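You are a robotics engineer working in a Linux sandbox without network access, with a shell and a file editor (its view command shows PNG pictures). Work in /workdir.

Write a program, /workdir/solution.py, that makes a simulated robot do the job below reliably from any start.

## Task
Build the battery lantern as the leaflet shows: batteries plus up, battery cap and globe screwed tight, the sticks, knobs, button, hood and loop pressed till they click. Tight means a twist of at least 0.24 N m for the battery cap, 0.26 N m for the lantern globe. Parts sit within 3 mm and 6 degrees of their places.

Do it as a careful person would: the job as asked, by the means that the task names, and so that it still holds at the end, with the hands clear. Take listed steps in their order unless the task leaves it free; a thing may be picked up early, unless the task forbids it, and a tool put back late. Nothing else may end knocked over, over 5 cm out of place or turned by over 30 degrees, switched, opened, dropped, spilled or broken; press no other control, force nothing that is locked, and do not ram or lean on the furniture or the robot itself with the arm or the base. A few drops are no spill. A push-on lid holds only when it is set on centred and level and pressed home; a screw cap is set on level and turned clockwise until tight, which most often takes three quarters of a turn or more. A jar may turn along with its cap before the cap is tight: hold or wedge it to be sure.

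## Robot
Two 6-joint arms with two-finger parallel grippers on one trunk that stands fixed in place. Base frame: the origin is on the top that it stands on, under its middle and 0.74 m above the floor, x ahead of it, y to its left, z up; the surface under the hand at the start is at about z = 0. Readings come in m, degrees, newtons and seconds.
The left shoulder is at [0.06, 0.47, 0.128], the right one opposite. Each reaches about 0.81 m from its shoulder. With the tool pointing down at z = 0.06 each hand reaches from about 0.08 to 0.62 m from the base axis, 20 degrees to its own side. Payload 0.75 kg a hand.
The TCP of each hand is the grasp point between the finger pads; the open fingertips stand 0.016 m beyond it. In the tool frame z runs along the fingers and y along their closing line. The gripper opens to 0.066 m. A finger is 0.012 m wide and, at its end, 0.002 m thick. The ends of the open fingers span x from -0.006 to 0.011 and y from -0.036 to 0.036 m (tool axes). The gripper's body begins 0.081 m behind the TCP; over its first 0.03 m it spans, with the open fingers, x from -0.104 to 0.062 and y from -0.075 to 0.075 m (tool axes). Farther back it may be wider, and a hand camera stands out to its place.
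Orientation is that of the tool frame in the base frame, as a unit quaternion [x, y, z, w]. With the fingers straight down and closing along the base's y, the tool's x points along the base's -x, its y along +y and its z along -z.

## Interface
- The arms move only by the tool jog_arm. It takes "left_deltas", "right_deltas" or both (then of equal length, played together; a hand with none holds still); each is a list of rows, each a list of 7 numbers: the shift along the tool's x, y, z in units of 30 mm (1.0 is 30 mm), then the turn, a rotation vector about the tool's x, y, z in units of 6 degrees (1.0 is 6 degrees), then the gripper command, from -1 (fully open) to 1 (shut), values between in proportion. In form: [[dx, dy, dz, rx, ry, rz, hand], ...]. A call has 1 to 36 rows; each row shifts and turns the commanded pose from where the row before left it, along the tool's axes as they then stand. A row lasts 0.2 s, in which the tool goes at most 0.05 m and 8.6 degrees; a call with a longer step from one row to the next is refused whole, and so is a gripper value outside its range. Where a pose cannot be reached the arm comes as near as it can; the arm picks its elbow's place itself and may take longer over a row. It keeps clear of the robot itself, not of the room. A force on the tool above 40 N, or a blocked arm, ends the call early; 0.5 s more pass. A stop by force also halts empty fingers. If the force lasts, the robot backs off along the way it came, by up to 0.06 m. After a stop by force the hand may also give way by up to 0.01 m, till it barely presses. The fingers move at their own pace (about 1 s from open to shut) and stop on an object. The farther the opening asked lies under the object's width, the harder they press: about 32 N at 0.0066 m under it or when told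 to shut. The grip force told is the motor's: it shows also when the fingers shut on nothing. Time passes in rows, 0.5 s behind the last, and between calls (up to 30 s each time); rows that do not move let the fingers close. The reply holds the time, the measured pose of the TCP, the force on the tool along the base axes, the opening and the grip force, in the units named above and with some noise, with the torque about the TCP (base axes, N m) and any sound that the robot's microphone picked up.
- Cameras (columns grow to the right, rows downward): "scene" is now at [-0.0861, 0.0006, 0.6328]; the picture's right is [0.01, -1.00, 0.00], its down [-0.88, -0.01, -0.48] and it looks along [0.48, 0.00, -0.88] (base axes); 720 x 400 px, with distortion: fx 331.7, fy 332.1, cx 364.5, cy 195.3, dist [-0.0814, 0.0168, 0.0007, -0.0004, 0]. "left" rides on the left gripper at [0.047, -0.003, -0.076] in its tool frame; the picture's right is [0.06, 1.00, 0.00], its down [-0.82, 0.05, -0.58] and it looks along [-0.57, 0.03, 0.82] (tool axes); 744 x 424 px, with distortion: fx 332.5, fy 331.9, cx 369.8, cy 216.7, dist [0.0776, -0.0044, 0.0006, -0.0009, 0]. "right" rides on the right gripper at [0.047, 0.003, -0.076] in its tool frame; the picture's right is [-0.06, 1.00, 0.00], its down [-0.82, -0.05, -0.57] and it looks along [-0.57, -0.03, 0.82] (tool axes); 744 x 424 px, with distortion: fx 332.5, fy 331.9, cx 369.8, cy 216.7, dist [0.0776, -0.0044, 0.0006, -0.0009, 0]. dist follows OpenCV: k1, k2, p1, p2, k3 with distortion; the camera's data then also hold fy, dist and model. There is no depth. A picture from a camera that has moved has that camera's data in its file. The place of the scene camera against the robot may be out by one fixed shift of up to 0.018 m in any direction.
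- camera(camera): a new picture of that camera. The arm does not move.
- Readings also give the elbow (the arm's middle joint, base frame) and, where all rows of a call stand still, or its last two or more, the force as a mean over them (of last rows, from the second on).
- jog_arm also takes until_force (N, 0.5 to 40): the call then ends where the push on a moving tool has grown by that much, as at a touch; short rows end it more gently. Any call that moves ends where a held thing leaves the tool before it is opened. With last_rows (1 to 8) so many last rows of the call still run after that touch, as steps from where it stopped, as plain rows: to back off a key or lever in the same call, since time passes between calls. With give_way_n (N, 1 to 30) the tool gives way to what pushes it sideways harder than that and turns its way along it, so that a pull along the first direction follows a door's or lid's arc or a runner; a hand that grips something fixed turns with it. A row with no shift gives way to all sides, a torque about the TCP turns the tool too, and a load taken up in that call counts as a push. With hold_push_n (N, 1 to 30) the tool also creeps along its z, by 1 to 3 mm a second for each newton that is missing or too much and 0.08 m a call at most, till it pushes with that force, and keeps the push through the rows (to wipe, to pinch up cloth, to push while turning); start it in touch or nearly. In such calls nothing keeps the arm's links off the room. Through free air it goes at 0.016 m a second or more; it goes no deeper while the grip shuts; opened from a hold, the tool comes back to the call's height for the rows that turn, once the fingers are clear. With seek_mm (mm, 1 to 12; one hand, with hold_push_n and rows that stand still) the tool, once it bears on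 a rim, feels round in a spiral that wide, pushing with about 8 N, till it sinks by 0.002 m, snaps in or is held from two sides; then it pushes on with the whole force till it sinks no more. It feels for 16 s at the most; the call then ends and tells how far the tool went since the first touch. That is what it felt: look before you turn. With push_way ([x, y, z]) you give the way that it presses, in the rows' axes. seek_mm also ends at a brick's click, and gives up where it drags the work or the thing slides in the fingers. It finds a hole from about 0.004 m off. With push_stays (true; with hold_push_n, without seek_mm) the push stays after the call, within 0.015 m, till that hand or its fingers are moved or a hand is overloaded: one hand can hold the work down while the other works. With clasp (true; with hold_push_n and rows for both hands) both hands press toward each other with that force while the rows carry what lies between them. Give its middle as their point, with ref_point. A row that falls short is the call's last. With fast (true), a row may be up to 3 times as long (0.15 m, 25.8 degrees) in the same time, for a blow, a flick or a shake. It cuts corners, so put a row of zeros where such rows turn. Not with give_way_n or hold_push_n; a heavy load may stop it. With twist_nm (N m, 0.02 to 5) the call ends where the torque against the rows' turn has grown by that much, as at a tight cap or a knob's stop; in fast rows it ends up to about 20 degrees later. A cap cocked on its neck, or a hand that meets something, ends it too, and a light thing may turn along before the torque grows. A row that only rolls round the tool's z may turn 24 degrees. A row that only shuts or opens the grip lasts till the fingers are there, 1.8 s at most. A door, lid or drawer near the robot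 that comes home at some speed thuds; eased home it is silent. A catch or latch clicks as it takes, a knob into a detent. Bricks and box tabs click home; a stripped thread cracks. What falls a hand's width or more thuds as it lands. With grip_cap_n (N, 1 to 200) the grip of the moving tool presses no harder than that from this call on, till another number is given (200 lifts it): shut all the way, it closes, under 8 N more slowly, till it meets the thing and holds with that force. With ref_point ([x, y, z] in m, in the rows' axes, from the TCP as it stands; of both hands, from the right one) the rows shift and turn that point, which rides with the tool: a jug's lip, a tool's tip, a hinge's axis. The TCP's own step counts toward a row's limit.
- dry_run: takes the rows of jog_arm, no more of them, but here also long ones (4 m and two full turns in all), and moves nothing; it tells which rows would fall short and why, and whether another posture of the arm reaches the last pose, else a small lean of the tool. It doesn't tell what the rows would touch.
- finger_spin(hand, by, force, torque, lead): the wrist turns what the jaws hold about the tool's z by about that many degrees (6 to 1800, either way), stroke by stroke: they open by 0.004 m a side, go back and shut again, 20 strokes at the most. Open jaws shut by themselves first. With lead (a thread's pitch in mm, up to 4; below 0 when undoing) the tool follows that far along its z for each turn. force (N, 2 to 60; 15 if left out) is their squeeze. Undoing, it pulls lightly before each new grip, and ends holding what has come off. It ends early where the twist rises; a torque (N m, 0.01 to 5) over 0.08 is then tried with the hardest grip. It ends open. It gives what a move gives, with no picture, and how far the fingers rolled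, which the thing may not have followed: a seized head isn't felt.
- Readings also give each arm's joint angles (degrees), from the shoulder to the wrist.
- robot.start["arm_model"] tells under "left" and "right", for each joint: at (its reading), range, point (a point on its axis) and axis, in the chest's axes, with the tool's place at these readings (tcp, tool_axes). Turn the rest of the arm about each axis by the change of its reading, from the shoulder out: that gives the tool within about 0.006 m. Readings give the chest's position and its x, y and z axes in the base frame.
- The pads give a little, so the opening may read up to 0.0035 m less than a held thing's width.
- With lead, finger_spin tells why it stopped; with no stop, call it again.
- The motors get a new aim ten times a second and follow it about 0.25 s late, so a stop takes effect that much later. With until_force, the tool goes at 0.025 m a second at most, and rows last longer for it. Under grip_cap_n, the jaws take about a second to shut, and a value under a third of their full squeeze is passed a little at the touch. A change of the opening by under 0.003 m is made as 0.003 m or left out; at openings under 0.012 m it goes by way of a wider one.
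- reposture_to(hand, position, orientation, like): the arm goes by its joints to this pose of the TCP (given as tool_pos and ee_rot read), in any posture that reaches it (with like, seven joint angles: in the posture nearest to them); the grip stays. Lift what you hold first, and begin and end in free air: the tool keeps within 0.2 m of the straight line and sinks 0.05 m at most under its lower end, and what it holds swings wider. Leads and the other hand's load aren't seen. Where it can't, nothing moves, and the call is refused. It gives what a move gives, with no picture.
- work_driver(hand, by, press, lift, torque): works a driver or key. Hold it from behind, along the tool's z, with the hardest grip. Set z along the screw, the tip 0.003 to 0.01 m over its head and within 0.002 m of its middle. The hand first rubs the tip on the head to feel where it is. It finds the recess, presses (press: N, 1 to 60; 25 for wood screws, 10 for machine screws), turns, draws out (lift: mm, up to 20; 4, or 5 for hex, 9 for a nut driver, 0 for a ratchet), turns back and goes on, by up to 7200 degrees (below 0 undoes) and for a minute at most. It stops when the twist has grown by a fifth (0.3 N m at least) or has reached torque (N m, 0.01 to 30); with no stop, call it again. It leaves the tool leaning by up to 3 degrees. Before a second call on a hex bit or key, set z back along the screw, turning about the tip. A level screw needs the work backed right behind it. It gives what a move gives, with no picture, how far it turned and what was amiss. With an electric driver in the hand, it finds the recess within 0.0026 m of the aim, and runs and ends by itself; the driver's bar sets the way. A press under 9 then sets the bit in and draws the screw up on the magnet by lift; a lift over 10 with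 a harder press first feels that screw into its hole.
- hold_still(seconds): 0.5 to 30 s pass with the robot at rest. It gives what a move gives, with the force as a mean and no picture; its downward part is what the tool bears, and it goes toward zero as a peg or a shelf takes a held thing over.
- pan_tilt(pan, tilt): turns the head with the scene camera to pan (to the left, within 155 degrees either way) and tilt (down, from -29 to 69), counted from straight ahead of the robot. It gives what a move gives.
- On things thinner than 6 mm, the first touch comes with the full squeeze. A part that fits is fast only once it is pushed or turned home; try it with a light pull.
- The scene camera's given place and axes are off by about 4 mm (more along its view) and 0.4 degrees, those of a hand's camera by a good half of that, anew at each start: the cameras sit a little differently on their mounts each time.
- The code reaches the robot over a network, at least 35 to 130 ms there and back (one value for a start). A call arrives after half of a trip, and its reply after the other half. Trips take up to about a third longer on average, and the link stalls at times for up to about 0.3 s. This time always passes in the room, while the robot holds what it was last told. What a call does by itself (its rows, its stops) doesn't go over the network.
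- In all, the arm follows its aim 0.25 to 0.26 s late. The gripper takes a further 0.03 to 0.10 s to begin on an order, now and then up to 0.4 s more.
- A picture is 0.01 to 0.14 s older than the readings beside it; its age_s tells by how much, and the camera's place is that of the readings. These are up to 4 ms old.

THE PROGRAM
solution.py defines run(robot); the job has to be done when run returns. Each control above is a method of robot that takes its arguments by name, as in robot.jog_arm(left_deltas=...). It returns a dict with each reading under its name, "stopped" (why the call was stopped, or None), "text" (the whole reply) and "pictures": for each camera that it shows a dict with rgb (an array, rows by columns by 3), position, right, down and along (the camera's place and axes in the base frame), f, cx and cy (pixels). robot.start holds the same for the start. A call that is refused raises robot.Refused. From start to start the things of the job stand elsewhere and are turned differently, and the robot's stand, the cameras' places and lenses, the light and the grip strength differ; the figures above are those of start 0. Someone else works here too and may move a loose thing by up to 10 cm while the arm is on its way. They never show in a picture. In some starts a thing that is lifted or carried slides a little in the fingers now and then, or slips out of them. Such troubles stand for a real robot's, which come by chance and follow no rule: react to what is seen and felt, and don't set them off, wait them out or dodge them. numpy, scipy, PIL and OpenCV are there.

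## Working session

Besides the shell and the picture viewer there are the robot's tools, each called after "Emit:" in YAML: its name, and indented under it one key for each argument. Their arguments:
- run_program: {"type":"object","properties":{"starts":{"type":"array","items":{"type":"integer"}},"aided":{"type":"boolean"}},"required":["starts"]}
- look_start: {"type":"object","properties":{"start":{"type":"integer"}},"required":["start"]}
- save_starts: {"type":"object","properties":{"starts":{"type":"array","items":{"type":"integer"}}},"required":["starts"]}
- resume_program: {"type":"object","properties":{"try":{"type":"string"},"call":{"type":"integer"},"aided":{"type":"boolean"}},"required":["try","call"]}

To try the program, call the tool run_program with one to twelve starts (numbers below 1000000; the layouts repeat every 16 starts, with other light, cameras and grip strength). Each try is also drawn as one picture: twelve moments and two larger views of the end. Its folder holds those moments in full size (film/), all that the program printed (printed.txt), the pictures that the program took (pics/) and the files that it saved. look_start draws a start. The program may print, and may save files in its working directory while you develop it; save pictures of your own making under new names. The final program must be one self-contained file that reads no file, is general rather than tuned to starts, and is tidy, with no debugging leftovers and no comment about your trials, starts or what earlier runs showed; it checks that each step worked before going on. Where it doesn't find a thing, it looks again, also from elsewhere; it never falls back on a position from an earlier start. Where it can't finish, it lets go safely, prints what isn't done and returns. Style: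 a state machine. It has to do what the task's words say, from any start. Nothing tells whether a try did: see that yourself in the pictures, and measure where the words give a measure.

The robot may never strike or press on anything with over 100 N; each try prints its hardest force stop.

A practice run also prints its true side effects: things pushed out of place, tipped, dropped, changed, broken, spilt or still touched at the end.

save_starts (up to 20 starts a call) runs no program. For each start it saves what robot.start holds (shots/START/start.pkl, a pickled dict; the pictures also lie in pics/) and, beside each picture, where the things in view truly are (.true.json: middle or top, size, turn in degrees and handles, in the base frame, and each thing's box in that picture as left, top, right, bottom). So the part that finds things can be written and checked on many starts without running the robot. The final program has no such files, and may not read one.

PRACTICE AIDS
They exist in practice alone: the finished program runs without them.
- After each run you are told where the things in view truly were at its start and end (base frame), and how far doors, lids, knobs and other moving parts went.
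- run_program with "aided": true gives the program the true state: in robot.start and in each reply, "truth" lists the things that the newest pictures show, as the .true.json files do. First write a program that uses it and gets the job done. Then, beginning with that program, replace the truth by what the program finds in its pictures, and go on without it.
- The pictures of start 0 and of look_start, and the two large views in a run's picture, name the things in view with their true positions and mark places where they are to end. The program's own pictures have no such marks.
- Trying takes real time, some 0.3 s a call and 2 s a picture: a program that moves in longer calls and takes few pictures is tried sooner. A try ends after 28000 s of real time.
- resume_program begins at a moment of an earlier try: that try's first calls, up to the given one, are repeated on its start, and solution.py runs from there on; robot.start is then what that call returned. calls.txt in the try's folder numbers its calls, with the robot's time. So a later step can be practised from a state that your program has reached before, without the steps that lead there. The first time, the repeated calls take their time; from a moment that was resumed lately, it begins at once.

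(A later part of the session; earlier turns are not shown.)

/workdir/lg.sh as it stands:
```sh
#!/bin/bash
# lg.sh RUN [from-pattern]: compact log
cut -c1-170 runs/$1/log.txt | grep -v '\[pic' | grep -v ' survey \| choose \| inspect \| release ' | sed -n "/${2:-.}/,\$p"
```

```bash
cd /workdir && ./lg.sh 033_start0 | grep -v "      v " | cut -c1-170 | wc -l; ./lg.sh 033_start0 | grep -v "      v " | cut -c1-150 | grep -E '^[0-9]+ t=|Setback' | awk '{print}' | cut -c1-110 | head -300
```

```text
1055
337 t=489 cpu=5 plan black knob
338 t=489 cpu=7 take black knob
348 t=508 cpu=7 review black knob
349 t=508 cpu=7 aim black knob
353 t=516 cpu=8 insert black knob
377 t=562 cpu=8 back_off black knob
378 t=563 cpu=8 review black knob
380 t=569 cpu=9 aim black knob
384 t=578 cpu=9 insert black knob
412 t=628 cpu=10 back_off black knob
413 t=630 cpu=10 review black knob
415 t=636 cpu=10 aim black knob
419 t=645 cpu=11 insert black knob
441 t=687 cpu=11 back_off black knob
!! Setback in back_off: the black knob does not go in
442 t=689 cpu=12 recover black knob
443 t=690 cpu=12 put_down black knob
457 t=713 cpu=21 plan black knob
459 t=713 cpu=24 take black knob
466 t=732 cpu=24 review black knob
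467 t=732 cpu=24 put_down black knob
482 t=761 cpu=32 plan black knob
483 t=761 cpu=33 take black knob
495 t=782 cpu=34 review black knob
496 t=782 cpu=34 aim black knob
500 t=791 cpu=34 insert black knob
510 t=802 cpu=35 push black knob
516 t=811 cpu=35 examine black knob
518 t=812 cpu=35 record black knob
523 t=825 cpu=42 plan red button
524 t=825 cpu=45 take red button
527 t=837 cpu=45 plan red button
528 t=837 cpu=48 take red button
536 t=849 cpu=48 review red button
537 t=849 cpu=48 put_down red button
551 t=876 cpu=56 plan red button
552 t=876 cpu=57 take red button
563 t=895 cpu=57 review red button
564 t=895 cpu=57 aim red button
566 t=902 cpu=58 insert red button
596 t=942 cpu=58 back_off red button
597 t=943 cpu=58 review red button
599 t=951 cpu=59 aim red button
!! Setback in aim: the red button cannot be set on in this grip
599 t=951 cpu=59 recover red button
600 t=952 cpu=59 put_down red button
617 t=980 cpu=65 plan red button
618 t=980 cpu=66 take red button
632 t=1003 cpu=66 review red button
633 t=1003 cpu=66 aim red button
636 t=1011 cpu=67 insert red button
648 t=1025 cpu=67 push red button
652 t=1032 cpu=67 examine red button
654 t=1033 cpu=68 record red button
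659 t=1042 cpu=75 plan white knob
660 t=1042 cpu=77 take white knob
664 t=1056 cpu=77 plan white knob
665 t=1056 cpu=80 take white knob
674 t=1071 cpu=80 review white knob
675 t=1071 cpu=81 put_down white knob
692 t=1100 cpu=88 plan white knob
693 t=1100 cpu=89 take white knob
704 t=1119 cpu=89 review white knob
705 t=1119 cpu=90 aim white knob
707 t=1126 cpu=90 insert white knob
719 t=1140 cpu=91 push white knob
724 t=1147 cpu=91 examine white knob
726 t=1148 cpu=91 record white knob
731 t=1159 cpu=102 plan battery
732 t=1159 cpu=103 take battery
739 t=1175 cpu=103 review battery
740 t=1175 cpu=103 aim battery
743 t=1179 cpu=104 review battery
745 t=1182 cpu=104 aim battery
748 t=1185 cpu=105 insert battery
761 t=1201 cpu=105 examine battery
763 t=1203 cpu=105 record battery
768 t=1214 cpu=115 plan battery
769 t=1214 cpu=116 take battery
777 t=1231 cpu=117 review battery
778 t=1231 cpu=117 aim battery
782 t=1236 cpu=117 review battery
784 t=1239 cpu=118 aim battery
787 t=1243 cpu=118 insert battery
802 t=1261 cpu=119 examine battery
804 t=1263 cpu=119 record battery
809 t=1275 cpu=128 plan battery
810 t=1275 cpu=129 take battery
820 t=1294 cpu=129 review battery
821 t=1294 cpu=130 aim battery
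824 t=1299 cpu=130 review battery
826 t=1303 cpu=130 aim battery
828 t=1307 cpu=131 insert battery
845 t=1328 cpu=131 examine battery
847 t=1329 cpu=131 record battery
852 t=1338 cpu=160 plan battery cap
856 t=1338 cpu=163 take battery cap
868 t=1384 cpu=163 review battery cap
869 t=1384 cpu=164 put_down battery cap
887 t=1445 cpu=227 plan battery cap
896 t=1480 cpu=230 take battery cap
909 t=1498 cpu=230 review battery cap
910 t=1498 cpu=230 put_down battery cap
930 t=1563 cpu=295 plan battery cap
932 t=1598 cpu=298 take battery cap
945 t=1618 cpu=298 review battery cap
946 t=1618 cpu=299 put_down battery cap
967 t=1688 cpu=364 plan battery cap
969 t=1723 cpu=367 take battery cap
981 t=1741 cpu=368 review battery cap
982 t=1741 cpu=369 put_down battery cap
1002 t=1809 cpu=432 plan battery cap
1004 t=1844 cpu=435 take battery cap
1015 t=1861 cpu=435 review battery cap
1016 t=1861 cpu=436 put_down battery cap
1035 t=1928 cpu=502 plan battery cap
1037 t=1963 cpu=505 take battery cap
1049 t=1982 cpu=505 review battery cap
1050 t=1982 cpu=506 put_down battery cap
1071 t=2050 cpu=566 plan battery cap
1073 t=2086 cpu=569 take battery cap
1088 t=2108 cpu=570 review battery cap
1089 t=2108 cpu=571 put_down battery cap
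1107 t=2142 cpu=604 plan battery cap
1109 t=2178 cpu=607 take battery cap
1119 t=2194 cpu=608 review battery cap
1120 t=2194 cpu=609 put_down battery cap
1140 t=2261 cpu=669 plan battery cap
1150 t=2294 cpu=671 take battery cap
1161 t=2310 cpu=672 review battery cap
1162 t=2310 cpu=673 put_down battery cap
1179 t=2373 cpu=732 plan battery cap
1188 t=2405 cpu=734 take battery cap
1196 t=2418 cpu=735 review battery cap
1197 t=2418 cpu=735 put_down battery cap
1212 t=2446 cpu=773 plan battery cap
1214 t=2482 cpu=776 take battery cap
1226 t=2500 cpu=777 review battery cap
1227 t=2500 cpu=777 put_down battery cap
1246 t=2566 cpu=847 plan battery cap
1248 t=2601 cpu=850 take battery cap
1260 t=2620 cpu=850 review battery cap
1261 t=2620 cpu=850 put_down battery cap
1282 t=2687 cpu=909 plan battery cap
1284 t=2721 cpu=911 take battery cap
1297 t=2742 cpu=912 review battery cap
1298 t=2742 cpu=912 put_down battery cap
1317 t=2807 cpu=975 plan battery cap
1319 t=2842 cpu=978 take battery cap
1331 t=2862 cpu=979 review battery cap
1332 t=2862 cpu=980 put_down battery cap
1351 t=2928 cpu=1046 plan battery cap
1353 t=2963 cpu=1048 take battery cap
1364 t=2981 cpu=1049 review battery cap
1365 t=2981 cpu=1049 put_down battery cap
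1385 t=3047 cpu=1111 plan battery cap
1387 t=3082 cpu=1114 take battery cap
1397 t=3099 cpu=1114 review battery cap
1398 t=3099 cpu=1116 put_down battery cap
1418 t=3167 cpu=1181 plan battery cap
1420 t=3202 cpu=1184 take battery cap
1433 t=3222 cpu=1184 review battery cap
1434 t=3222 cpu=1184 put_down battery cap
1451 t=3284 cpu=1248 plan battery cap
1453 t=3319 cpu=1251 take battery cap
1464 t=3336 cpu=1251 review battery cap
1465 t=3336 cpu=1251 put_down battery cap
1485 t=3403 cpu=1316 plan battery cap
1487 t=3438 cpu=1319 take battery cap
1499 t=3458 cpu=1319 review battery cap
1500 t=3458 cpu=1320 put_down battery cap
1519 t=3524 cpu=1382 plan battery cap
1521 t=3559 cpu=1384 take battery cap
1536 t=3582 cpu=1385 review battery cap
1537 t=3582 cpu=1385 put_down battery cap
1556 t=3646 cpu=1442 plan battery cap
1565 t=3678 cpu=1444 take battery cap
1577 t=3695 cpu=1445 review battery cap
1578 t=3695 cpu=1445 put_down battery cap
1599 t=3760 cpu=1500 plan battery cap
1608 t=3791 cpu=1502 take battery cap
1620 t=3808 cpu=1503 review battery cap
1621 t=3808 cpu=1503 put_down battery cap
1638 t=3869 cpu=1566 plan battery cap
1640 t=3904 cpu=1569 take battery cap
1654 t=3925 cpu=1569 review battery cap
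1655 t=3925 cpu=1569 put_down battery cap
1675 t=3991 cpu=1631 plan battery cap
1677 t=4026 cpu=1634 take battery cap
1690 t=4046 cpu=1635 review battery cap
1691 t=4046 cpu=1636 put_down battery cap
1707 t=4078 cpu=1672 plan battery cap
1709 t=4113 cpu=1675 take battery cap
1722 t=4133 cpu=1676 review battery cap
1723 t=4133 cpu=1677 put_down battery cap
1743 t=4201 cpu=1748 plan battery cap
1746 t=4236 cpu=1751 take battery cap
1758 t=4255 cpu=1751 review battery cap
1759 t=4255 cpu=1753 put_down battery cap
1777 t=4320 cpu=1824 plan battery cap
1779 t=4356 cpu=1827 take battery cap
1791 t=4374 cpu=1827 review battery cap
1792 t=4374 cpu=1829 put_down battery cap
1808 t=4406 cpu=1869 plan battery cap
1810 t=4442 cpu=1872 take battery cap
1823 t=4462 cpu=1873 review battery cap
1824 t=4462 cpu=1874 put_down battery cap
1843 t=4527 cpu=1944 plan battery cap
1844 t=4527 cpu=1944 take battery cap
1855 t=4572 cpu=1945 review battery cap
1856 t=4572 cpu=1947 aim battery cap
1859 t=4582 cpu=1948 insert battery cap
1875 t=4604 cpu=1948 examine battery cap
1877 t=4604 cpu=1951 screw battery cap
1918 t=4740 cpu=1952 examine battery cap
1920 t=4741 cpu=1955 record battery cap
1922 t=4747 cpu=1956 search seal ring
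1950 t=4799 cpu=1967 plan seal ring
1951 t=4799 cpu=1968 take seal ring
1961 t=4812 cpu=1968 review seal ring
1962 t=4812 cpu=1968 aim seal ring
1964 t=4818 cpu=1969 hook seal ring
1973 t=4829 cpu=1969 examine seal ring
1975 t=4831 cpu=1970 record seal ring
1981 t=4844 cpu=1984 plan led stick
1982 t=4844 cpu=1985 take led stick
1992 t=4867 cpu=1985 review led stick
1993 t=4867 cpu=1985 aim led stick
1996 t=4873 cpu=1987 insert led stick
2003 t=4881 cpu=1987 push led stick
2008 t=4889 cpu=1987 examine led stick
2010 t=4890 cpu=1987 record led stick
2015 t=4900 cpu=1997 plan led stick
2016 t=4900 cpu=1998 take led stick
2026 t=4920 cpu=1998 review led stick
2027 t=4920 cpu=1998 aim led stick
2031 t=4926 cpu=2000 insert led stick
2039 t=4936 cpu=2000 push led stick
2044 t=4943 cpu=2000 examine led stick
2046 t=4945 cpu=2001 record led stick
2051 t=4956 cpu=2010 plan led stick
2052 t=4956 cpu=2012 take led stick
2061 t=4974 cpu=2012 review led stick
2062 t=4974 cpu=2012 aim led stick
2066 t=4985 cpu=2014 review led stick
2068 t=4992 cpu=2017 aim led stick
2070 t=5000 cpu=2019 insert led stick
2087 t=5021 cpu=2019 push led stick
2092 t=5029 cpu=2020 examine led stick
2094 t=5030 cpu=2020 record led stick
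2099 t=5040 cpu=2024 plan reflector cap
2101 t=5047 cpu=2026 take reflector cap
2117 t=5075 cpu=2028 review reflector cap
2118 t=5075 cpu=2029 put_down reflector cap
2135 t=5108 cpu=2036 plan reflector cap
!! Setback in plan: no way to take the reflector cap
2135 t=5108 cpu=2038 recover reflector cap
2145 t=5133 cpu=2045 plan reflector cap
!! Setback in plan: no way to take the reflector cap
2145 t=5133 cpu=2047 recover reflector cap
2153 t=5151 cpu=2052 plan reflector cap
2159 t=5151 cpu=2053 take reflector cap
2169 t=5168 cpu=2053 review reflector cap
2170 t=5168 cpu=2054 aim reflector cap
!! Setback in aim: the lantern has moved
2174 t=5177 cpu=2056 recover reflector cap
2175 t=5180 cpu=2056 put_down reflector cap
2190 t=5209 cpu=2063 plan reflector cap
2191 t=5209 cpu=2065 take reflector cap
2202 t=5231 cpu=2066 review reflector cap
2203 t=5231 cpu=2066 put_down reflector cap
2219 t=5263 cpu=2074 plan reflector cap
!! Setback in plan: no way to take the reflector cap
2219 t=5263 cpu=2075 recover reflector cap
2226 t=5282 cpu=2081 plan reflector cap
!! Setback in plan: no way to take the reflector cap
2226 t=5282 cpu=2082 recover reflector cap
2234 t=5300 cpu=2087 plan reflector cap
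!! Setback in plan: no way to take the reflector cap
2234 t=5300 cpu=2089 recover reflector cap
```

```bash
cd /workdir && wc -c src/* && cat src/i_plan.py
```

```text
 16577 src/a_geo.py
 13110 src/b_models.py
  3474 src/c_arm.py
  9765 src/d_motion.py
  7179 src/e_space.py
  3370 src/f_calibrate.py
 11491 src/g_detect.py
 15349 src/h_scene.py
  8472 src/i_plan.py
 31271 src/j_job.py
120058 total

# ---------------------------------------------------------------- planning

class Step:
    """A step of the leaflet. The seats are on a base, as they end up. Over its seat, a part can pass sideways at the
    height `clear`, has found its way in under the height `home`, and is let go from the height `proud`, by opening the
    hand a `gap` wider. A part that hides its seat is held aside by `peek` for the last look, and it may go on at a `tilt`."""

    def __init__(self, kind, base, places, height, fastening, clear, home, proud, gap=7, peek=0, tilt=0):
        self.kind, self.base, self.fastening = kind, base, fastening
        self.seats = [pose(None, np.array([*place, height]) * MM) for place in places]
        self.clear, self.home, self.proud, self.peek = clear * MM, home * MM, proud * MM, peek * MM
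        self.opening = min(kind.width + gap * MM, 0.066)
        self.turns = spins(36) @ pose(turn([tilt * DEG, 0, 0]))


AXIS = [(0, 0)]
STEPS = [*(Step(knob, FOOT, [PINS[knob.name]], 20, "click", 10, 7.5, 1.5) for knob in KNOBS),
         Step(BATTERY, FOOT, TUBES, 20, "drop", 34, 12, 4),
         Step(CAP, FOOT, [NECK], 46, "screw", 25, 10, 7, gap=11),
         Step(RING, CAP, AXIS, 28.5, "hook", 16, 14, 15, gap=18, tilt=6),
         Step(STICK, CAP, SOCKETS, 36.5, "click", 9.5, 8.3, 4.5),
         Step(REFLECTOR, CAP, AXIS, 95, "drop", 8, 4, 0),
         Step(GLOBE, CAP, AXIS, 37, "screw", 79, 10.5, 7, gap=11),
         Step(HOOD, GLOBE, AXIS, 82, "click", 6, 3.5, 1.2, peek=90),
         Step(LOOP, HOOD, AXIS, 28.5, "click", 8.5, 5, 1.2, gap=26)]
HANDOVER_COST = 3
TIPPING_COST = 30


def squared(held):
    """A held part's frame turned about its axis until its y points along the tool's."""
    return held @ pose(turn(UP * (heading(held[1, :3]) - np.pi / 2)))


def clamped(kind, held):
    """A part's frame in the tool's frame once the fingers have straightened and centred it."""
    grip, axis = apply(held, UP * kind.level), held[:3, 2]
    held = pose(swing(axis, unit(axis * [1, 0, 1])), [grip[0], -kind.aside, grip[2]]) @ shifted(held, -grip)
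    return held if kind in (CAP, LOOP) else squared(held)


def grasps_of(kind):
    return np.array([kind.grasp(pitch) for pitch in kind.pitches])


def sight_costs(kind):
    """What each pitch costs at the lantern, where the camera must see the seat and not look straight along a slender part."""
    pitches = kind.pitches / DEG
    return (np.maximum(-10 - pitches, 0) / 12) ** 2 + 3 * (kind.level > 4 * kind.radius) * (abs(pitches - 27) < 9)


def table_grasps(kind, frames, count=36):
    """For each frame and pitch, the tool frames that take a part resting there, with the fingers closing level."""
    sideways = np.cross(UP, frames[:, :3, 2])
    if np.linalg.norm(sideways[0]) < 0.7:
        return frames[:, None, None] @ spins(count) @ grasps_of(kind)[:, None]
    rolls = [pose(turn(UP * (heading(way @ frame[:3, :3]) - np.pi / 2))) for frame, way in zip(frames, sideways)]
    return (frames @ rolls)[:, None, None] @ spins(2) @ grasps_of(kind)[:, None]


def seat_costs(arm, step, seat, blocks):
    tools = shifted(seat, UP * step.proud) @ step.turns @ grasps_of(step.kind)[:, None]
    return efforts(arm, tools, step.opening, blocks, step.clear - step.proud + 0.012, 0.3).min(1) + sight_costs(step.kind)


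def next_seat(table, step):
    """The free seat that would be hardest to fill last."""
    base = table.frame_of(step.base)
    taken = [(table.foot @ part.frame)[:3, 3] for part in table.has(step.kind)]
    seats = [pose(table.foot[:3, :3], (base @ seat)[:3, 3]) for seat in step.seats]
    free = [seat for seat in seats if all(np.linalg.norm(seat[:3, 3] - place) > 0.01 for place in taken)]

    def hardness(seat):
        blocks = table.blocks() + [Block(other, *section) for other in free if other is not seat for section in step.kind.profile]
        return min(seat_costs(arm, step, seat, blocks).min() for arm in table.arms)

    return max(free, key=hardness) if len(free) > 1 else free[0]


def free_spots(table, part, near, count=10):
    """Places on the bare table with room for a part, spread out and as near as can be to some points."""
    spots = np.array([(x, y, 0) for x in np.arange(0, 0.5, 0.02) for y in np.arange(-0.5, 0.5, 0.02)])
    size = max(part.kind.radius, part.kind.height / 2)
    spare = clearance(spots[:, None] + 0.004 * UP, table.blocks(part), 0.1)[:, 0] - size
    costs = np.max([np.linalg.norm((spots - point)[:, :2], axis=1) for point in near], 0) + 2 * np.maximum(0.04 - spare, 0)
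    costs[(spare < 0.012) | (np.linalg.norm(spots, axis=1) < 0.11)] = np.inf
    chosen = []
    while len(chosen) < count and np.isfinite(costs.min()):
        chosen.append(spots[costs.argmin()])
        costs[np.linalg.norm(spots - chosen[-1], axis=1) < 0.045] = np.inf
    return chosen


def table_rests(kind, spots):
    """Arrays of frames in which a part can be left at some spots: first standing, if it is steady, and then lying."""
    if kind not in (STICK, LOOP):
        yield np.array([pose(None, spot) for spot in spots])
    for rest in [rest for rest, _ in kind.rests if abs(rest[2, 2]) < 0.25]:
        yield np.concatenate([pose(None, spot) @ kind.placings(rest) for spot in spots[:6]])


def laying_tools(kind, held, rests, lean):
    """The tool frames that hold a part on the table in some rests, or leaning from them by an angle."""
    frames = rests[:, None] @ spins(24 if rests[0, 2, 2] > 0.5 else 2) @ pose(turn([0, lean, 0]))
    frames[..., 2, 3] -= (frames[..., 2, :3] @ kind.points.T).min(-1) + frames[..., 2, 3] if lean else 0
    return (frames @ inverse(squared(held))).reshape(-1, 4, 4)


class Move:
    """A way to take a part: the arm, its tool's frame in the part's frame, and where the part is put down for a new grip, if at all."""

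    def __init__(self, arm, grasp, stop, cost):
        self.arm, self.grasp, self.stop, self.cost = arm, grasp, stop, cost


def moves(table, step, part, seat, count=16):
    """The ways to bring a part to its seat, or to a better place on the table, the best first."""
    kind, blocks = part.kind, table.blocks(part)
    frame = shifted(part.frame, UP * max(0, table.floor(part.middle) - apply(part.frame, kind.points)[:, 2].min()) * (kind is not LOOP))
    for higher in (0, 2.5 * MM, 5 * MM):
        tools = table_grasps(kind, shifted(frame, UP * higher)[None])[0]
        taking = np.array([efforts(arm, tools, kind.opening, blocks, 0.05) for arm in table.arms])
        if np.isfinite(taking.min()):
            break
    onward = np.array([seat_costs(arm, step, seat, blocks) for arm in table.arms])
    stops = np.full(onward.shape, None)
    handover = HANDOVER_COST * (1 + part.moves) ** 2
    if not (taking.min(2) + onward).min() < taking.min() + onward.min() + handover:
        spots = free_spots(table, part, [arm.chain.shoulder for arm in table.arms] + [seat[:3, 3]])
        for rests in list(table_rests(kind, spots))[:1 if frame[2, 2] > 0.7 and kind is not LOOP else 2]:
            there = np.array([efforts(arm, table_grasps(kind, rests, 12), kind.opening, blocks, 0.05).min(2) for arm in table.arms])
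            via = there + (there + onward[:, None]).min((0, 2))[:, None] + handover + 2 * (rests[0, 2, 2] < 0.5)
            for index in zip(*np.nonzero(via.min(1) < onward)):
                stops[index], onward[index] = rests[via.argmin(1)[index]], via.min(1)[index]
        for index in zip(*np.nonzero(np.isinf(onward) & (frame[2, 2] < 0.7))):
            stops[index], onward[index] = pose(None, spots[0]), handover + TIPPING_COST * abs(kind.pitches[index[1]])
    costs = taking + onward[..., None] + np.random.default_rng(part.troubles).random(taking.shape) * 2 * max(part.troubles - 1, 0)
    order = zip(*np.unravel_index(np.argsort(costs, axis=None)[:count], costs.shape))
    return [Move(table.arms[side], inverse(frame) @ tools[pitch, spin], stops[side, pitch], costs[side, pitch, spin])
            for side, pitch, spin in order if np.isfinite(costs[side, pitch, spin])]


def settled(part):
    """The rest on the table that a part falls into from its frame."""
    rest = max((rest for rest, _ in part.kind.rests), key=lambda rest: -abs(rest[2, 2] - part.frame[2, 2]))
    if abs(rest[2, 2]) > 0.7:
        return pose(swing(part.frame[:3, 2], rest[:3, 2]) @ part.frame[:3, :3], part.frame[:3, 3] * [1, 1, 0] + rest[:3, 3])
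    return pose(turn(UP * heading(part.frame[:3, 2])), part.frame[:3, 3] * [1, 1, 0]) @ rest
```

```bash
cd /workdir && sed -n 1,300p src/j_job.py
```

```text
# ---------------------------------------------------------------- the job

GAZES = [(0, 62), (35, 58), (-35, 58), (0, 45)]
TIGHT_TWIST = 0.36
PUSHES = (7, 12, 18, 24, 30, 35)
TIPS = np.array([2.7, 0, 16]) * MM
CROWNS = {RING: (0.052, 0.008), HOOD: (0.016, 0.029), LOOP: (0.007, 0.012)}
PATIENCE = 10


def parking(arm):
    return arm.joints_for(pose(DOWN, [0.3, 0.52 * np.sign(arm.chain.shoulder[1]), 0.24]))


class Job:
    """The state machine: each state does its work, checks it and returns the next state."""

    def __init__(self, robot):
        self.link = Link(robot)
        self.arms = [Arm(self.link, side) for side in ("left", "right")]
        self.table = Table(self.arms)
        self.head_shift, self.gaze, self.scent = np.zeros(3), None, np.array([0.35, 0.1, 0])
        self.arm, self.step, self.seat, self.part, self.move = self.arms[0], None, None, None, None
        self.held = self.goal = self.lookout = None
        self.resume, self.setbacks, self.tries, self.clicks = self.start, 0, 0, 0
        self.sharpness, self.reviewed, self.tight, self.slipped = 0, False, False, False

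    def run(self, state=None):
        state = state or self.start
        while state:
            trace(self, state)
            try:
                state = state()
            except (Setback, self.link.robot.Refused) as setback:
                print(f"Setback in {state.__name__}: {setback}")
                self.setbacks += 1
                state = self.recover if self.setbacks < PATIENCE + 4 else None
        left = [step.kind.name for step in STEPS if len(self.table.has(step.kind)) < len(step.seats)]
        print("Not done: " + ", ".join(left) if left else "The lantern is built.")

    # ---- moves and looks that the states share

    @property
    def holding(self):
        return self.held is not None and self.arm.width > max(0.3 * self.step.kind.width, self.step.kind.width - 6 * MM)

    @property
    def clicked(self):
        return self.step.fastening == "click" and self.link.clicks > self.clicks

    def go(self, arm, joints):
        points = hand_points(max(arm.width, 0.033 * (1 - arm.grip)))
        if self.held is not None and arm is self.arm:
            points = np.vstack([points, apply(self.held, self.step.kind.points)])
        way = route(arm, joints, points, self.table.blocks())
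        if way is None:
            raise Setback("no clear way")
        arm.follow(way)

    def park(self, but=None):
        for arm in self.arms:
            if arm is not but and abs(arm.joints - parking(arm)).max() > 5 * DEG:
                self.go(arm, parking(arm))

    def head_view(self, gaze=GAZES[0]):
        if gaze != self.gaze:
            self.link.call("pan_tilt", pan=gaze[0], tilt=gaze[1])
            self.gaze = gaze
        view = self.link.view("scene")
        view.frame = shifted(view.frame, self.head_shift)
        return view

    def peer(self, arm, point, distance, near, solids=(), pitches=(-40, -25, -10, 5, 20)):
        """A hand's view of a point, from a roomy posture near the given one from which nothing hides it."""
        self.park(but=arm)
        tools = viewing_tools(arm, point, (distance, distance + 0.03), pitches, 18, 22 * DEG)
        joints = arm.joints_for(tools)
        costs = strain(arm, joints, hand_points(0.066), self.table.blocks()) + 3 * np.nan_to_num(((joints - near) ** 2).sum(1))
        best = [index for index in np.argsort(costs)[:24] if np.isfinite(costs[index])]
        probes = point + circle(0.008, 0, 6)
        best.sort(key=lambda index: costs[index] + 12 * hidden(probes, (tools[index] @ arm.mount)[:3, 3], solids).mean())
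        for index in best[:8]:
            if arm.reaches([raised(arm, joints[index], 0.14), joints[index]]):
                arm.grip = -1.0
                self.go(arm, joints[index])
                return arm.look()
        return None

    def see_held(self, view, widely=False):
        """Measures how the part sits in the fingers, if it shows about as plainly as before; returns how plainly."""
        kind, guess = self.step.kind, view.tool @ self.held
        fit = Fit(kind.shape, view, guess, grip_spread(view.tool, guess, 2, 3))
        if widely and fit.quality < max(kind.sharpness, 0.85 * self.sharpness):
            pads = apply(view.tool, PAD)
            tilted = [pose(turn(view.tool[:3, 1] * angle * DEG), pads) @ shifted(guess, -pads) for angle in range(-24, 25, 8)]
            fits = [Fit(kind.shape, view, frame, grip_spread(view.tool, frame, 6, 6), search=20) for frame in tilted]
            fit = max([fit] + [other for other in fits if other.quality > fit.quality + 0.1], key=lambda fit: fit.quality)
        note("held", fit.quality, fit.count, show(change_between(inverse(view.tool) @ fit.frame, self.held)), self.arm.width)
        if fit.quality > (0.3 if widely else 0.72 * self.sharpness):
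            self.held = inverse(view.tool) @ fit.frame
        return fit.quality

    def see_seat(self, view, with_part=False):
        """Where the seat is in this view, by the lantern as far as it is built, and if wanted by the part that sits on it."""
        shape, screens = self.table.lantern_shape(self.seat), view.screens
        if with_part:
            shape.join(self.step.kind.shape, inverse(self.seat) @ self.part.frame)
        view.screens = screens + self.table.solids(self.part if with_part else None)
        view.screens += [] if self.held is None else self.step.kind.shape.placed(view.tool @ self.held)
        fit = Fit(shape, view, self.seat, spread([1.8, 1.8, 0.3], 0.25), scales=(6, 4, 3, 2, 1.5, 1, 1))
        note("seat", fit.quality, fit.count, show(change_between(fit.frame, self.seat)), np.sqrt(np.diag(fit.covariance))[:3] * 1e3)
        if fit.quality < 0.34 and fit.count > 100:
            moved = Fit(shape, view, self.seat, spread([12, 12, 2], [2, 2, 6]), search=70, scales=(8, 8, 6, 5, 4, 3, 2, 1.5, 1, 1))
            note("moved", moved.quality, moved.count, show(change_between(moved.frame, self.seat)))
            if moved.quality > max(0.34, fit.quality + 0.12):
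                self.table.foot, self.seat = moved.frame @ inverse(self.seat) @ self.table.foot, moved.frame
                raise Setback("the lantern has moved")
        view.screens = screens
        return fit.frame if fit.quality > 0.25 else self.seat

    def see_fitted(self, view):
        """The part's frame relative to its seat, or None if it is not seen there."""
        step, kind, seat = self.step, self.step.kind, self.see_seat(view)
        view.screens = view.screens + self.table.lantern_shape(seat).placed(seat)
        turns = spins(24)[:8] if kind is CAP else spins(18)[:9] if kind is LOOP else spins(1)
        fit = None
        for heights, covariance in (({0, step.proud}, spread([1.5, 1.5, 2], [1.5, 1.5, 10])), ({step.proud / 2, step.proud, step.clear}, spread(4, [7, 7, 10]))):
            if fit is None or fit.quality < kind.sharpness:
                fits = [Fit(kind.shape, view, shifted(seat, UP * height) @ spin, covariance, scales=(6, 4, 3, 2, 1, 1)) for height in heights for spin in turns]
                fit = max([other for other in fits if fit is None or other.quality > fit.quality + 0.1], key=lambda fit: fit.quality, default=fit)
        note("measured", fit.quality, fit.count, show(change_between(fit.frame, seat)))
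        return inverse(seat) @ fit.frame if fit.quality > kind.sharpness * (1.05 if self.slipped else 0.8) and fit.count > 20 else None

    def place_of(self, height):
        """The tool's frame that holds the part at a height over its seat."""
        return shifted(self.goal, UP * height)

    def miss(self, goal, point):
        """How far a point of the tool is beside and over the place that it has in a goal frame."""
        shift = apply(self.arm.tool, point) - apply(goal, point)
        return np.linalg.norm(shift[:2]), shift[2]

    def bear_down(self, goal, point, forces=PUSHES):
        """Presses harder and harder until the part clicks or the hand strays, and then eases off without pulling."""
        for force in forces:
            aside, over = self.miss(goal, point)
            if self.clicked or aside > 4.5 * MM or over < -(3 + force / 6) * MM or not self.arm.press(shifted(goal, UP * over), -force * UP, point):
                break
            note("push", force, show(change_between(self.arm.tool @ pose(None, point), goal @ pose(None, point))), self.arm.read("force"))
        self.arm.press(self.arm.tool, -4 * UP, point)

    def hover(self, tools, opening, height, twist=0):
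        """Brings the better arm to a height over one of some tool frames, given relative to the seat, from which it can also
        twist about the seat; returns that frame as seen from there."""
        blocks, ends = self.table.blocks(self.part), np.array([self.seat @ pose(turn(UP * angle)) @ tools for angle in (0, twist)])
        costs = np.array([efforts(arm, ends, opening, blocks, height).max(0) + 2 * (arm is not self.arm) for arm in self.arms])
        if not np.isfinite(costs.min()):
            raise Setback(f"no hand can stand over the {self.step.kind.name}")
        side, index = np.unravel_index(costs.argmin(), costs.shape)
        arm = self.arm = self.arms[side]
        self.park(but=arm)
        arm.open_to(0.066)
        self.go(arm, arm.joints_for(shifted(self.seat @ tools[index], UP * height)))
        tool = self.see_seat(arm.look(), with_part=True) @ tools[index]
        arm.settle(shifted(tool, UP * height), 1.2 * MM, 4 * MM, tries=3)
        return tool

    def let_go(self, width, top):
        """Opens the fingers and lifts their tips over a height, and on until they have room to open all the way."""
        arm, self.held = self.arm, None
        arm.open_to(width)
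        skin = apply(arm.tool, np.vstack([hand_points(opening) for opening in np.linspace(width, 0.066, 4)]))
        lifts = max(top - skin[:, 2].min(), 0) + np.arange(0.012, 0.08, 0.004)
        spare = clearance(skin + lifts[:, None, None] * UP, self.table.blocks(self.part)).min(1)
        arm.rise(lifts[np.minimum(spare, 0.008).argmax()])

    # ---- getting ready

    def start(self):
        for arm in self.arms:
            arm.grip = -1.0
            arm.follow([parking(arm)])
        return self.find_foot

    def find_foot(self):
        for gaze in GAZES:
            view = self.head_view(gaze)
            for found in Chart(view, body_screens(self.arms)).candidates(FOOT)[:1]:
                fit = Fit(FOOT.shape, view, found.frame, spread(10, [0.4, 0.4, 3]), scales=(3, 2, 1.5, 1, 1))
                if found.score > 0.45 and fit.quality > 0.4:
                    self.head_shift = self.head_shift - UP * fit.frame[2, 3]
                    self.table.foot = pose(turn(UP * heading(fit.frame[:3, 0])), fit.frame[:3, 3] * [1, 1, 0])
                    view = self.head_view()
                    self.table.furnish(view)
                    self.table.survey(view)
                    self.resume = self.calibrate
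                    return self.calibrate
        raise Setback("the lantern's foot is not in view")

    def calibrate(self):
        foot, sightings = self.table.foot, {arm: [] for arm in self.arms}
        for arm, seen in sightings.items():
            self.arm, views = arm, []
            postures = calibration_postures(arm, foot, self.table.blocks())
            for joints in postures:
                self.go(arm, joints)
                views.append(arm.look())
                fit = Fit(FOOT.shape, views[-1], foot, spread(10, 3), search=80 if len(seen) < 3 else 25, scales=(8, 6, 5, 4, 3, 2, 1.5, 1, 1))
                if fit.quality > 0.45:
                    seen.append((views[-1].motors, inverse(views[-1].frame) @ fit.frame))
                if len(views) in (1, len(postures)):
                    fit_mount(arm, views)
                foot = fit_flaws(sightings, foot)
            self.park()
            note("calibrated", len(seen), arm.flaws / DEG, foot[:3, 3])
            if len(seen) < 4:
                raise Setback("the hand's camera does not find the foot")
        shift = (foot - self.table.foot)[:3, 3]
        self.head_shift = self.head_shift + shift
        self.table.shift(shift)
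        self.table.foot, self.resume = foot, self.survey
        return self.choose

    def choose(self):
        self.step = next((step for step in STEPS if len(self.table.has(step.kind)) < len(step.seats)), None)
        if self.step is None:
            return self.finish
        self.seat, self.setbacks = next_seat(self.table, self.step), 0
        return self.survey

    # ---- finding and taking a part

    def wanted(self):
        """The loose part of the step's kind that has given the least trouble."""
        return min((part for part in self.table.loose if part.kind is self.step.kind),
                   key=lambda part: part.troubles - part.score, default=None)

    def survey(self):
        self.park()
        self.table.survey(self.head_view())
        return self.inspect if self.wanted() else self.search

    def search(self):
        """Looks for a part that the head does not see: with the head turned, then with the hands."""
        table = self.table
        for gaze in GAZES[1:3]:
            chart = table.chart(self.head_view(gaze))
            chart.crop()
            table.track(chart, np.inf)
            table.discover(chart, table.phantoms, 0.55)
            if self.wanted():
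                return self.inspect
        spots = [np.array([x, y, 0]) for x in (0.06, 0.22, 0.38, 0.54) for y in np.linspace(-0.5, 0.5, 6)] + [table.foot[:3, 3]]
        for spot in [self.scent] + sorted(spots, key=lambda spot: np.linalg.norm(spot - self.scent)):
            self.arm = min(self.arms, key=lambda arm: np.linalg.norm(arm.chain.shoulder - spot))
            near = self.arm.joints_for(pose(DOWN, [0.3, spot[1], 0.2])) + [0, 0, 0, 0, 0, (0, 1.5, -1.5)[self.setbacks % 3]]
            view = self.peer(self.arm, spot, 0.28, near, table.screens())
            if view:
                chart = table.chart(view, self.arm, middle=spot, half=(0.3, 0.3))
                chart.crop()
                table.track(chart, np.inf)
                table.discover(chart, [part for part in table.phantoms if part.troubles > 1], 0.5)
                if self.setbacks and not self.wanted():
                    table.hunt(self.step.kind, view, self.arm, spot)
                if self.wanted():
                    return self.inspect
        raise Setback(f"no {self.step.kind.name} is to be seen")

    def inspect(self):
        """Looks at the part from close by, with the arm that is likely to take it."""
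        part = self.part = self.wanted()
        guesses = moves(self.table, self.step, part, self.seat, 1)
        self.arm = guesses[0].arm if guesses else min(self.arms, key=lambda arm: np.linalg.norm(arm.chain.shoulder - part.middle))
        near = self.arm.joints_for(part.frame @ guesses[0].grasp) if guesses else self.arm.joints
        solids = self.table.solids(part) + self.table.screens()
        for _ in range(2):
            view = self.peer(self.arm, part.middle, 0.15 + part.kind.height / 3, near, solids)
            if view and self.table.confirm(part, view, self.arm, fallen=self.setbacks > 0 or part.moves > 0):
                return self.plan
            near = near + [0, 0, 0, 0, 0, -1.6 * np.sign(near[5])]
        note("not there", part.kind.name, part.middle, part.score)
        self.table.reject(part)
        return self.survey

    def plan(self):
        part = self.part
        for move in moves(self.table, self.step, part, self.seat):
            grasp = part.frame @ move.grasp
            inward = unit((move.arm.chain.shoulder - grasp[:3, 3]) * [1, 1, 0])
            if move.arm.reaches(move.arm.joints_for(np.array([shifted(grasp, shift) for shift in (UP * 0.05, 0, inward * 8 * MM - UP * 5 * MM)]))):
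                self.move, self.arm = move, move.arm
                note("plan", move.arm.side, "pitch", np.arctan2(move.grasp[2, 0], -move.grasp[2, 2]) / DEG, "cost", move.cost, "at", part.middle, part.lying, None if move.stop is None else move.stop[:3, 3])
                self.park(but=self.arm)
                return self.take
        part.troubles += 1
        raise Setback(f"no way to take the {part.kind.name}")

    def take(self):
        arm, part, kind = self.arm, self.part, self.step.kind
```

```bash
cd /workdir && sed -n 301,560p src/j_job.py
```

```text
        opening, tool = kind.opening, part.frame @ self.move.grasp
        over = apply(part.frame, kind.points)[:, 2].max() - apply(tool, hand_points(opening))[:, 2].min() + 0.01
        arm.grip = 1 - opening / 0.033
        self.go(arm, arm.joints_for(shifted(tool, UP * over)))
        arm.settle(shifted(tool, UP * over), 1.5 * MM, 3 * MM, tries=2)
        view = arm.look()
        view.screens += self.table.solids(part)
        fit = max((Fit(kind.shape, view, part.frame, resting_spread(part, 3), search=reach) for reach in (0, 25)), key=lambda fit: fit.quality)
        note("hover", fit.quality, fit.count, show(change_between(fit.frame, part.frame)), fit.frame[:3, 3] * 1e3)
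        part.troubles += 1
        if fit.quality < kind.sharpness - 0.17 and fit.count > 15:
            raise Setback(f"the {kind.name} is no longer there")
        tool, part.frame = follower(part.frame, fit.frame) @ tool, right_way_round(kind, fit.frame, view) if kind in KNOBS else fit.frame
        if part.frame[:3, 2] @ fit.frame[:3, 2] < 0:
            return self.plan
        arm.settle(shifted(tool, UP * over), 2 * MM, 4 * MM, tries=2)
        if not arm.lower(shifted(tool, UP * 2 * MM), stride=10 * MM) and arm.tool[2, 3] > tool[2, 3] + 4 * MM:
            raise Setback("something is in the fingers' way")
        arm.settle(tool, 1 * MM, 1.2 * MM, tries=3)
        note("at grasp", show(change_between(arm.tool, tool)), arm.droop / DEG)
        arm.open_to(0)
        note("width", arm.width)
        if abs(arm.width + 1.2 * MM - kind.width) > min(3 * MM, 0.6 * kind.width):
            self.let_go(opening, tool[2, 3] + over - 0.02)
            raise Setback(f"the fingers missed the {kind.name}")
        self.held = clamped(kind, inverse(arm.tool) @ part.frame)
        self.table.loose.remove(part)
        arm.rise(0.035)
        self.lookout, self.sharpness, self.tries = arm.joints, 0, 0
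        self.clicks, self.tight, self.slipped = self.link.clicks, False, False
        return self.review

    def review(self):
        """Sees how the part sits in the fingers, against the plain table."""
        self.reviewed = self.sharpness > 0
        if self.reviewed:
            self.go(self.arm, self.lookout)
        self.sharpness = self.see_held(self.arm.look(), widely=True)
        if not self.holding:
            raise Setback(f"the {self.step.kind.name} is not in the fingers")
        return self.aim if self.move.stop is None else self.put_down

    def laying_tool(self):
        """A tool frame that leaves the held part on the bare table: in a true rest if that can be, else leaning or just over it."""
        arm, kind, blocks = self.arm, self.step.kind, self.table.blocks()
        nearby = list(table_rests(kind, free_spots(self.table, self.part, [arm.tool[:3, 3]])))
        for lean, gap in ((0, 0), (0, 4), (8, 0), (20, 4), (45, 10), (55, 10), (45, 25), (55, 25), (90, 20)):
            for rests in ([] if self.move.stop is None else [self.move.stop[None]]) + nearby:
                tools = pose(None, UP * gap * MM) @ np.vstack([laying_tools(kind, self.held, rests, way * DEG) for way in {lean, -lean}])
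                costs = efforts(arm, tools, kind.opening, blocks, 0.03, 0.45)
                for index in np.argsort(costs)[:4]:
                    if np.isfinite(costs[index]) and arm.reaches(arm.joints_for(np.array([shifted(tools[index], UP * 0.03), tools[index]]))):
                        note("laying", lean, gap, costs[index])
                        return tools[index]
        raise Setback(f"no place to put the {kind.name} down")

    def put_down(self):
        """Leaves the held part on the table, for a new grip."""
        arm, part, tool = self.arm, self.part, self.laying_tool()
        self.go(arm, arm.joints_for(shifted(tool, UP * 0.022)))
        if arm.lower(shifted(tool, UP * 5 * MM), stride=9 * MM):
            arm.lower(shifted(tool, -UP * 1.5 * MM))
        part.frame, part.moves, part.troubles, part.score = tool @ self.held, part.moves + 1, 0, 1
        part.frame = settled(part)
        note("put down", show(change_between(arm.tool, tool)), part.middle)
        self.table.loose.append(part)
        self.let_go(part.kind.opening, apply(part.frame, part.kind.points)[:, 2].max())
        return self.survey if self.setbacks < PATIENCE else self.finish

    # ---- fitting it

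    def aim(self):
        """Brings the part over its seat and measures both in one picture."""
        arm, step, blocks = self.arm, self.step, self.table.blocks()
        for leans in ((0,), (-3, 3)):
            tools = np.vstack([self.seat @ step.turns @ pose(turn(self.held[1, :3] * lean * DEG)) @ inverse(self.held) for lean in leans])
            costs = efforts(arm, pose(None, UP * step.proud) @ tools, step.opening, blocks, step.clear - step.proud + 0.012, 0.3)
            if np.isfinite(costs.min()):
                break
        else:
            raise Setback(f"the {step.kind.name} cannot be set on in this grip")
        self.goal, planned = tools[costs.argmin()], self.held
        posts = np.array([shifted(self.place_of(step.clear + 0.012), self.goal[:3, 1] * side * step.peek) for side in (-1, 1)])
        post = posts[efforts(arm, posts, arm.width, blocks, 0, 1).argmin()]
        self.go(arm, arm.joints_for(post))
        arm.settle(post, 2 * MM, 2 * MM, tries=2)
        view = arm.look()
        if self.see_held(view) < 0.72 * self.sharpness and not self.reviewed:
            return self.review
        target = self.see_seat(view) @ inverse(self.seat) @ self.goal @ planned
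        self.goal = follower(self.goal @ self.held, target) @ self.goal
        if step.peek:
            arm.slide(self.place_of(step.clear + 0.012))
        return self.hook if step.fastening == "hook" else self.insert

    def insert(self):
        """Lowers the part into its seat; where it meets a rim, it is lifted and tried again, and at last it feels its way."""
        arm, step, bottom = self.arm, self.step, self.held[:3, 3]
        for feeling in (False, False, step.kind is not STICK or self.tries > 0):
            arm.slide(self.place_of(step.clear + 4.5 * MM))
            arm.settle(self.place_of(step.clear + 4.5 * MM), 0.7 * MM, 2 * MM, bottom, tries=3)
            note("over seat", show(change_between(arm.tool @ self.held, self.goal @ self.held)), arm.droop / DEG)
            stages = ((step.clear - 3 * MM, 2.5 * MM), (step.home + 4 * MM, 8 * MM), (step.proud - 1.5 * MM, 2.5 * MM))
            if not all(arm.lower(self.place_of(height), bottom, stride) for height, stride in stages):
                if feeling and self.miss(self.goal, bottom)[1] > step.home:
                    arm.seek(7)
                    arm.lower(self.place_of(step.proud - 1.5 * MM), bottom)
            note("set on", feeling, show(change_between(arm.tool @ self.held, self.goal @ self.held)), arm.read("force"))
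            aside, over = self.miss(self.goal, bottom)
            if aside < 3.5 * MM and over < step.home or self.clicked:
                return self.push if step.fastening == "click" and step.kind is not LOOP else self.release
        return self.back_off

    def back_off(self):
        """Lifts the part out again, for a new look at it."""
        self.arm.rise(max(self.step.clear + 0.012 - self.miss(self.goal, self.held[:3, 3])[1], 0.005))
        self.tries += 1
        if self.tries > 2:
            raise Setback(f"the {self.step.kind.name} does not go in")
        return self.review

    def hook(self):
        """Hooks the ring's low, far side over the neck, draws it up to the neck, and lowers and levels it there."""
        arm, middle, away = self.arm, self.held[:3, 3], -unit(self.goal[:3, 1] * [1, 1, 0])
        tool = self.place_of(self.step.clear)
        arm.slide(shifted(tool, UP * 8 * MM + away * 2 * MM))
        arm.settle(shifted(tool, UP * 8 * MM + away * 2 * MM), point=middle)
        arm.slide(shifted(tool, -UP * 2 * MM + away * 2 * MM), touching=True)
        for sink in (3 * MM, 4.5 * MM, 6 * MM):
            arm.press(shifted(tool, -UP * sink), -2 * UP - 1.5 * away, middle)
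            note("hooked", show(change_between(arm.tool @ self.held, self.goal @ self.held)), arm.read("force"))
        pads = apply(arm.tool, PAD)
        arm.slide(pose(turn(np.cross(away, UP) * 4 * DEG), pads + 0.8 * MM * (UP + away)) @ shifted(arm.tool, -pads), touching=True)
        note("levelled", show(change_between(arm.tool @ self.held, self.goal @ self.held)), arm.read("force"))
        return self.release

    def push(self):
        """Presses the part home in the fingers. One that neither clicks nor slides in them is not in its seat."""
        self.bear_down(self.goal, self.held[:3, 3])
        aside, over = self.miss(self.goal, self.held[:3, 3])
        note("eased", aside * 1e3, over * 1e3, self.arm.read("force"))
        return self.release if self.clicked or aside < 4.5 * MM and (over < 0 or self.tries > 0) else self.back_off

    def release(self):
        step = self.step
        self.expect_in_seat()
        self.let_go(step.opening, self.seat[2, 3] + step.proud + step.kind.height)
        return self.examine

    def expect_in_seat(self):
        self.part.frame, self.tries, self.resume = shifted(self.seat, UP * self.step.proud), 0, self.examine
        self.table.loose.append(self.part)

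    def examine(self):
        """Sees how the part sits on the lantern, if need be also from the side, and what it still needs."""
        arm, step, kind = self.arm, self.step, self.step.kind
        arm.open_to(0.066)
        for sideways in (False, True):
            view = self.peer(arm, apply(self.seat, kind.middle), 0.15 + kind.height / 3, arm.joints, pitches=(-10, -25)) if sideways else arm.look()
            seen = self.see_fitted(view) if view else None
            if seen is not None:
                self.part.frame = self.seat @ seen
                aside, over, lean = np.linalg.norm(seen[:2, 3]), seen[2, 3], np.arccos(min(seen[2, 2], 1))
                done = step.fastening in ("drop", "hook") or self.tight or self.tries > 2
                if done and aside < 3 * MM and over < 4 * MM and lean < 6 * DEG:
                    return self.record
                if aside < 3.5 * MM and over < step.home + 2 * MM and self.tries <= 2 and not self.clicked and (sideways or not done):
                    self.tries += 1
                    return self.screw if step.fastening == "screw" else self.poke
            if self.clicked:
                return self.record
        if seen is None:
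            self.table.loose.remove(self.part)
        self.resume, self.scent = self.survey, self.seat[:3, 3] * [1, 1, 0]
        raise Setback(f"the {kind.name} is not in its seat")

    def poke(self):
        """Presses the part home with the fingertips; the loop is first turned across the foot."""
        step, kind = self.step, self.step.kind
        opening, crown = CROWNS.get(kind, (0, kind.height))
        sitting = inverse(self.seat) @ self.part.frame
        over, yaw = max(sitting[2, 3], step.proud), (heading(sitting[:3, 0]) + np.pi / 2) % np.pi - np.pi / 2
        leans = [pose(lean, UP * crown - lean @ TIPS) for lean in (turn([0, pitch * DEG, 0]) @ DOWN for pitch in range(-20, 21, 10))]
        turns = pose(turn(UP * yaw)) @ spins(4)[1::2] if kind is LOOP else spins(24)
        height = over + kind.height - crown + 0.014
        tool = self.hover((turns[:, None] @ leans).reshape(-1, 4, 4), max(opening, 0.012), height, -yaw * (kind is LOOP))
        arm = self.arm
        arm.open_to(opening + 0.02 * (kind is LOOP))
        arm.lower(shifted(tool, UP * (over + 4 * MM)), TIPS, 6 * MM)
        if kind is LOOP:
            arm.open_to(opening)
            tool = pose(turn(-UP * yaw), apply(tool, TIPS)) @ shifted(tool, -apply(tool, TIPS))
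            arm.slide(shifted(tool, UP * (over + 4 * MM)))
        if not arm.lower(shifted(tool, -UP * 4 * MM), TIPS) and self.miss(tool, TIPS)[1] < over + 5 * MM:
            if kind is LOOP:
                arm.open_to(0)
            self.bear_down(tool, TIPS, PUSHES if step.fastening == "click" else PUSHES[:1])
        note("poked", show(change_between(arm.tool, tool)))
        self.let_go(opening + 0.02 * (kind is LOOP), self.seat[2, 3] + over + kind.height)
        return self.examine

    def screw(self):
        """Turns the part until the twist rises, in short goes, with the hand set back on its axis for each."""
        step, rolled, stops = self.step, 0, 0
        over = step.proud if self.tries == 1 else np.clip(self.part.frame[2, 3] - self.seat[2, 3], 0, step.proud)
        tool = self.hover(spins(24) @ pose(DOWN, UP * (step.kind.height - 0.014 + over)), 0.066, 0.038)
        arm = self.arm
        while stops < 2 and rolled < 1500:
            level = shifted(tool, -UP * min(rolled / 360 * 3 * MM, over))
            arm.slide(level)
            arm.settle(level, tries=4)
            reply = self.link.call("finger_spin", hand=arm.side, by=200, lead=3, torque=TIGHT_TWIST)
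            note("spin", reply["fingers rolled"], reply["strokes"], show(change_between(arm.tool, level)), arm.width)
            arm.forget()
            arm.open_to(0.066)
            rolled += reply["fingers rolled"]
            stops = stops + 1 if "twist" in reply["text"] else 0
        self.tight = stops == 2
        self.let_go(0.066, self.seat[2, 3] + step.kind.height)
        return self.examine

    def record(self):
        """Counts the part as fitted."""
        part, fastening = self.part, self.step.fastening
        if fastening == "click" and not self.clicked or fastening == "screw" and not self.tight:
            print(f"The {part.kind.name} is in its seat, but it was not felt to {'click' if fastening == 'click' else 'tighten'}.")
        spin = heading((inverse(self.seat) @ part.frame)[:3, 0]) if part.kind is CAP else 0
        part.frame = inverse(self.table.foot) @ self.seat @ pose(turn(UP * spin))
        self.table.loose.remove(part)
        self.table.fitted.append(part)
        self.resume = self.survey
        return self.choose

    # ---- endings

    def recover(self):
        """Gets the hand free and, if it still holds a part, leaves that on the table."""
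        arm = self.arm
        if self.holding:
            arm.rise(0.03)
            self.move.stop = None
            return self.put_down
        if self.held is not None:
            self.held, self.slipped, self.scent = None, True, arm.tool[:3, 3] * [1, 1, 0]
            if np.linalg.norm((self.scent - self.seat[:3, 3])[:2]) < 0.07:
                self.expect_in_seat()
        arm.open_to(min(arm.width + 0.008, 0.066))
        arm.untangle(parking(arm))
        arm.rise(0.05)
        return self.resume if self.setbacks < PATIENCE else self.finish

    def finish(self):
        self.park()
        return None


def run(robot):
    Job(robot).run()
```

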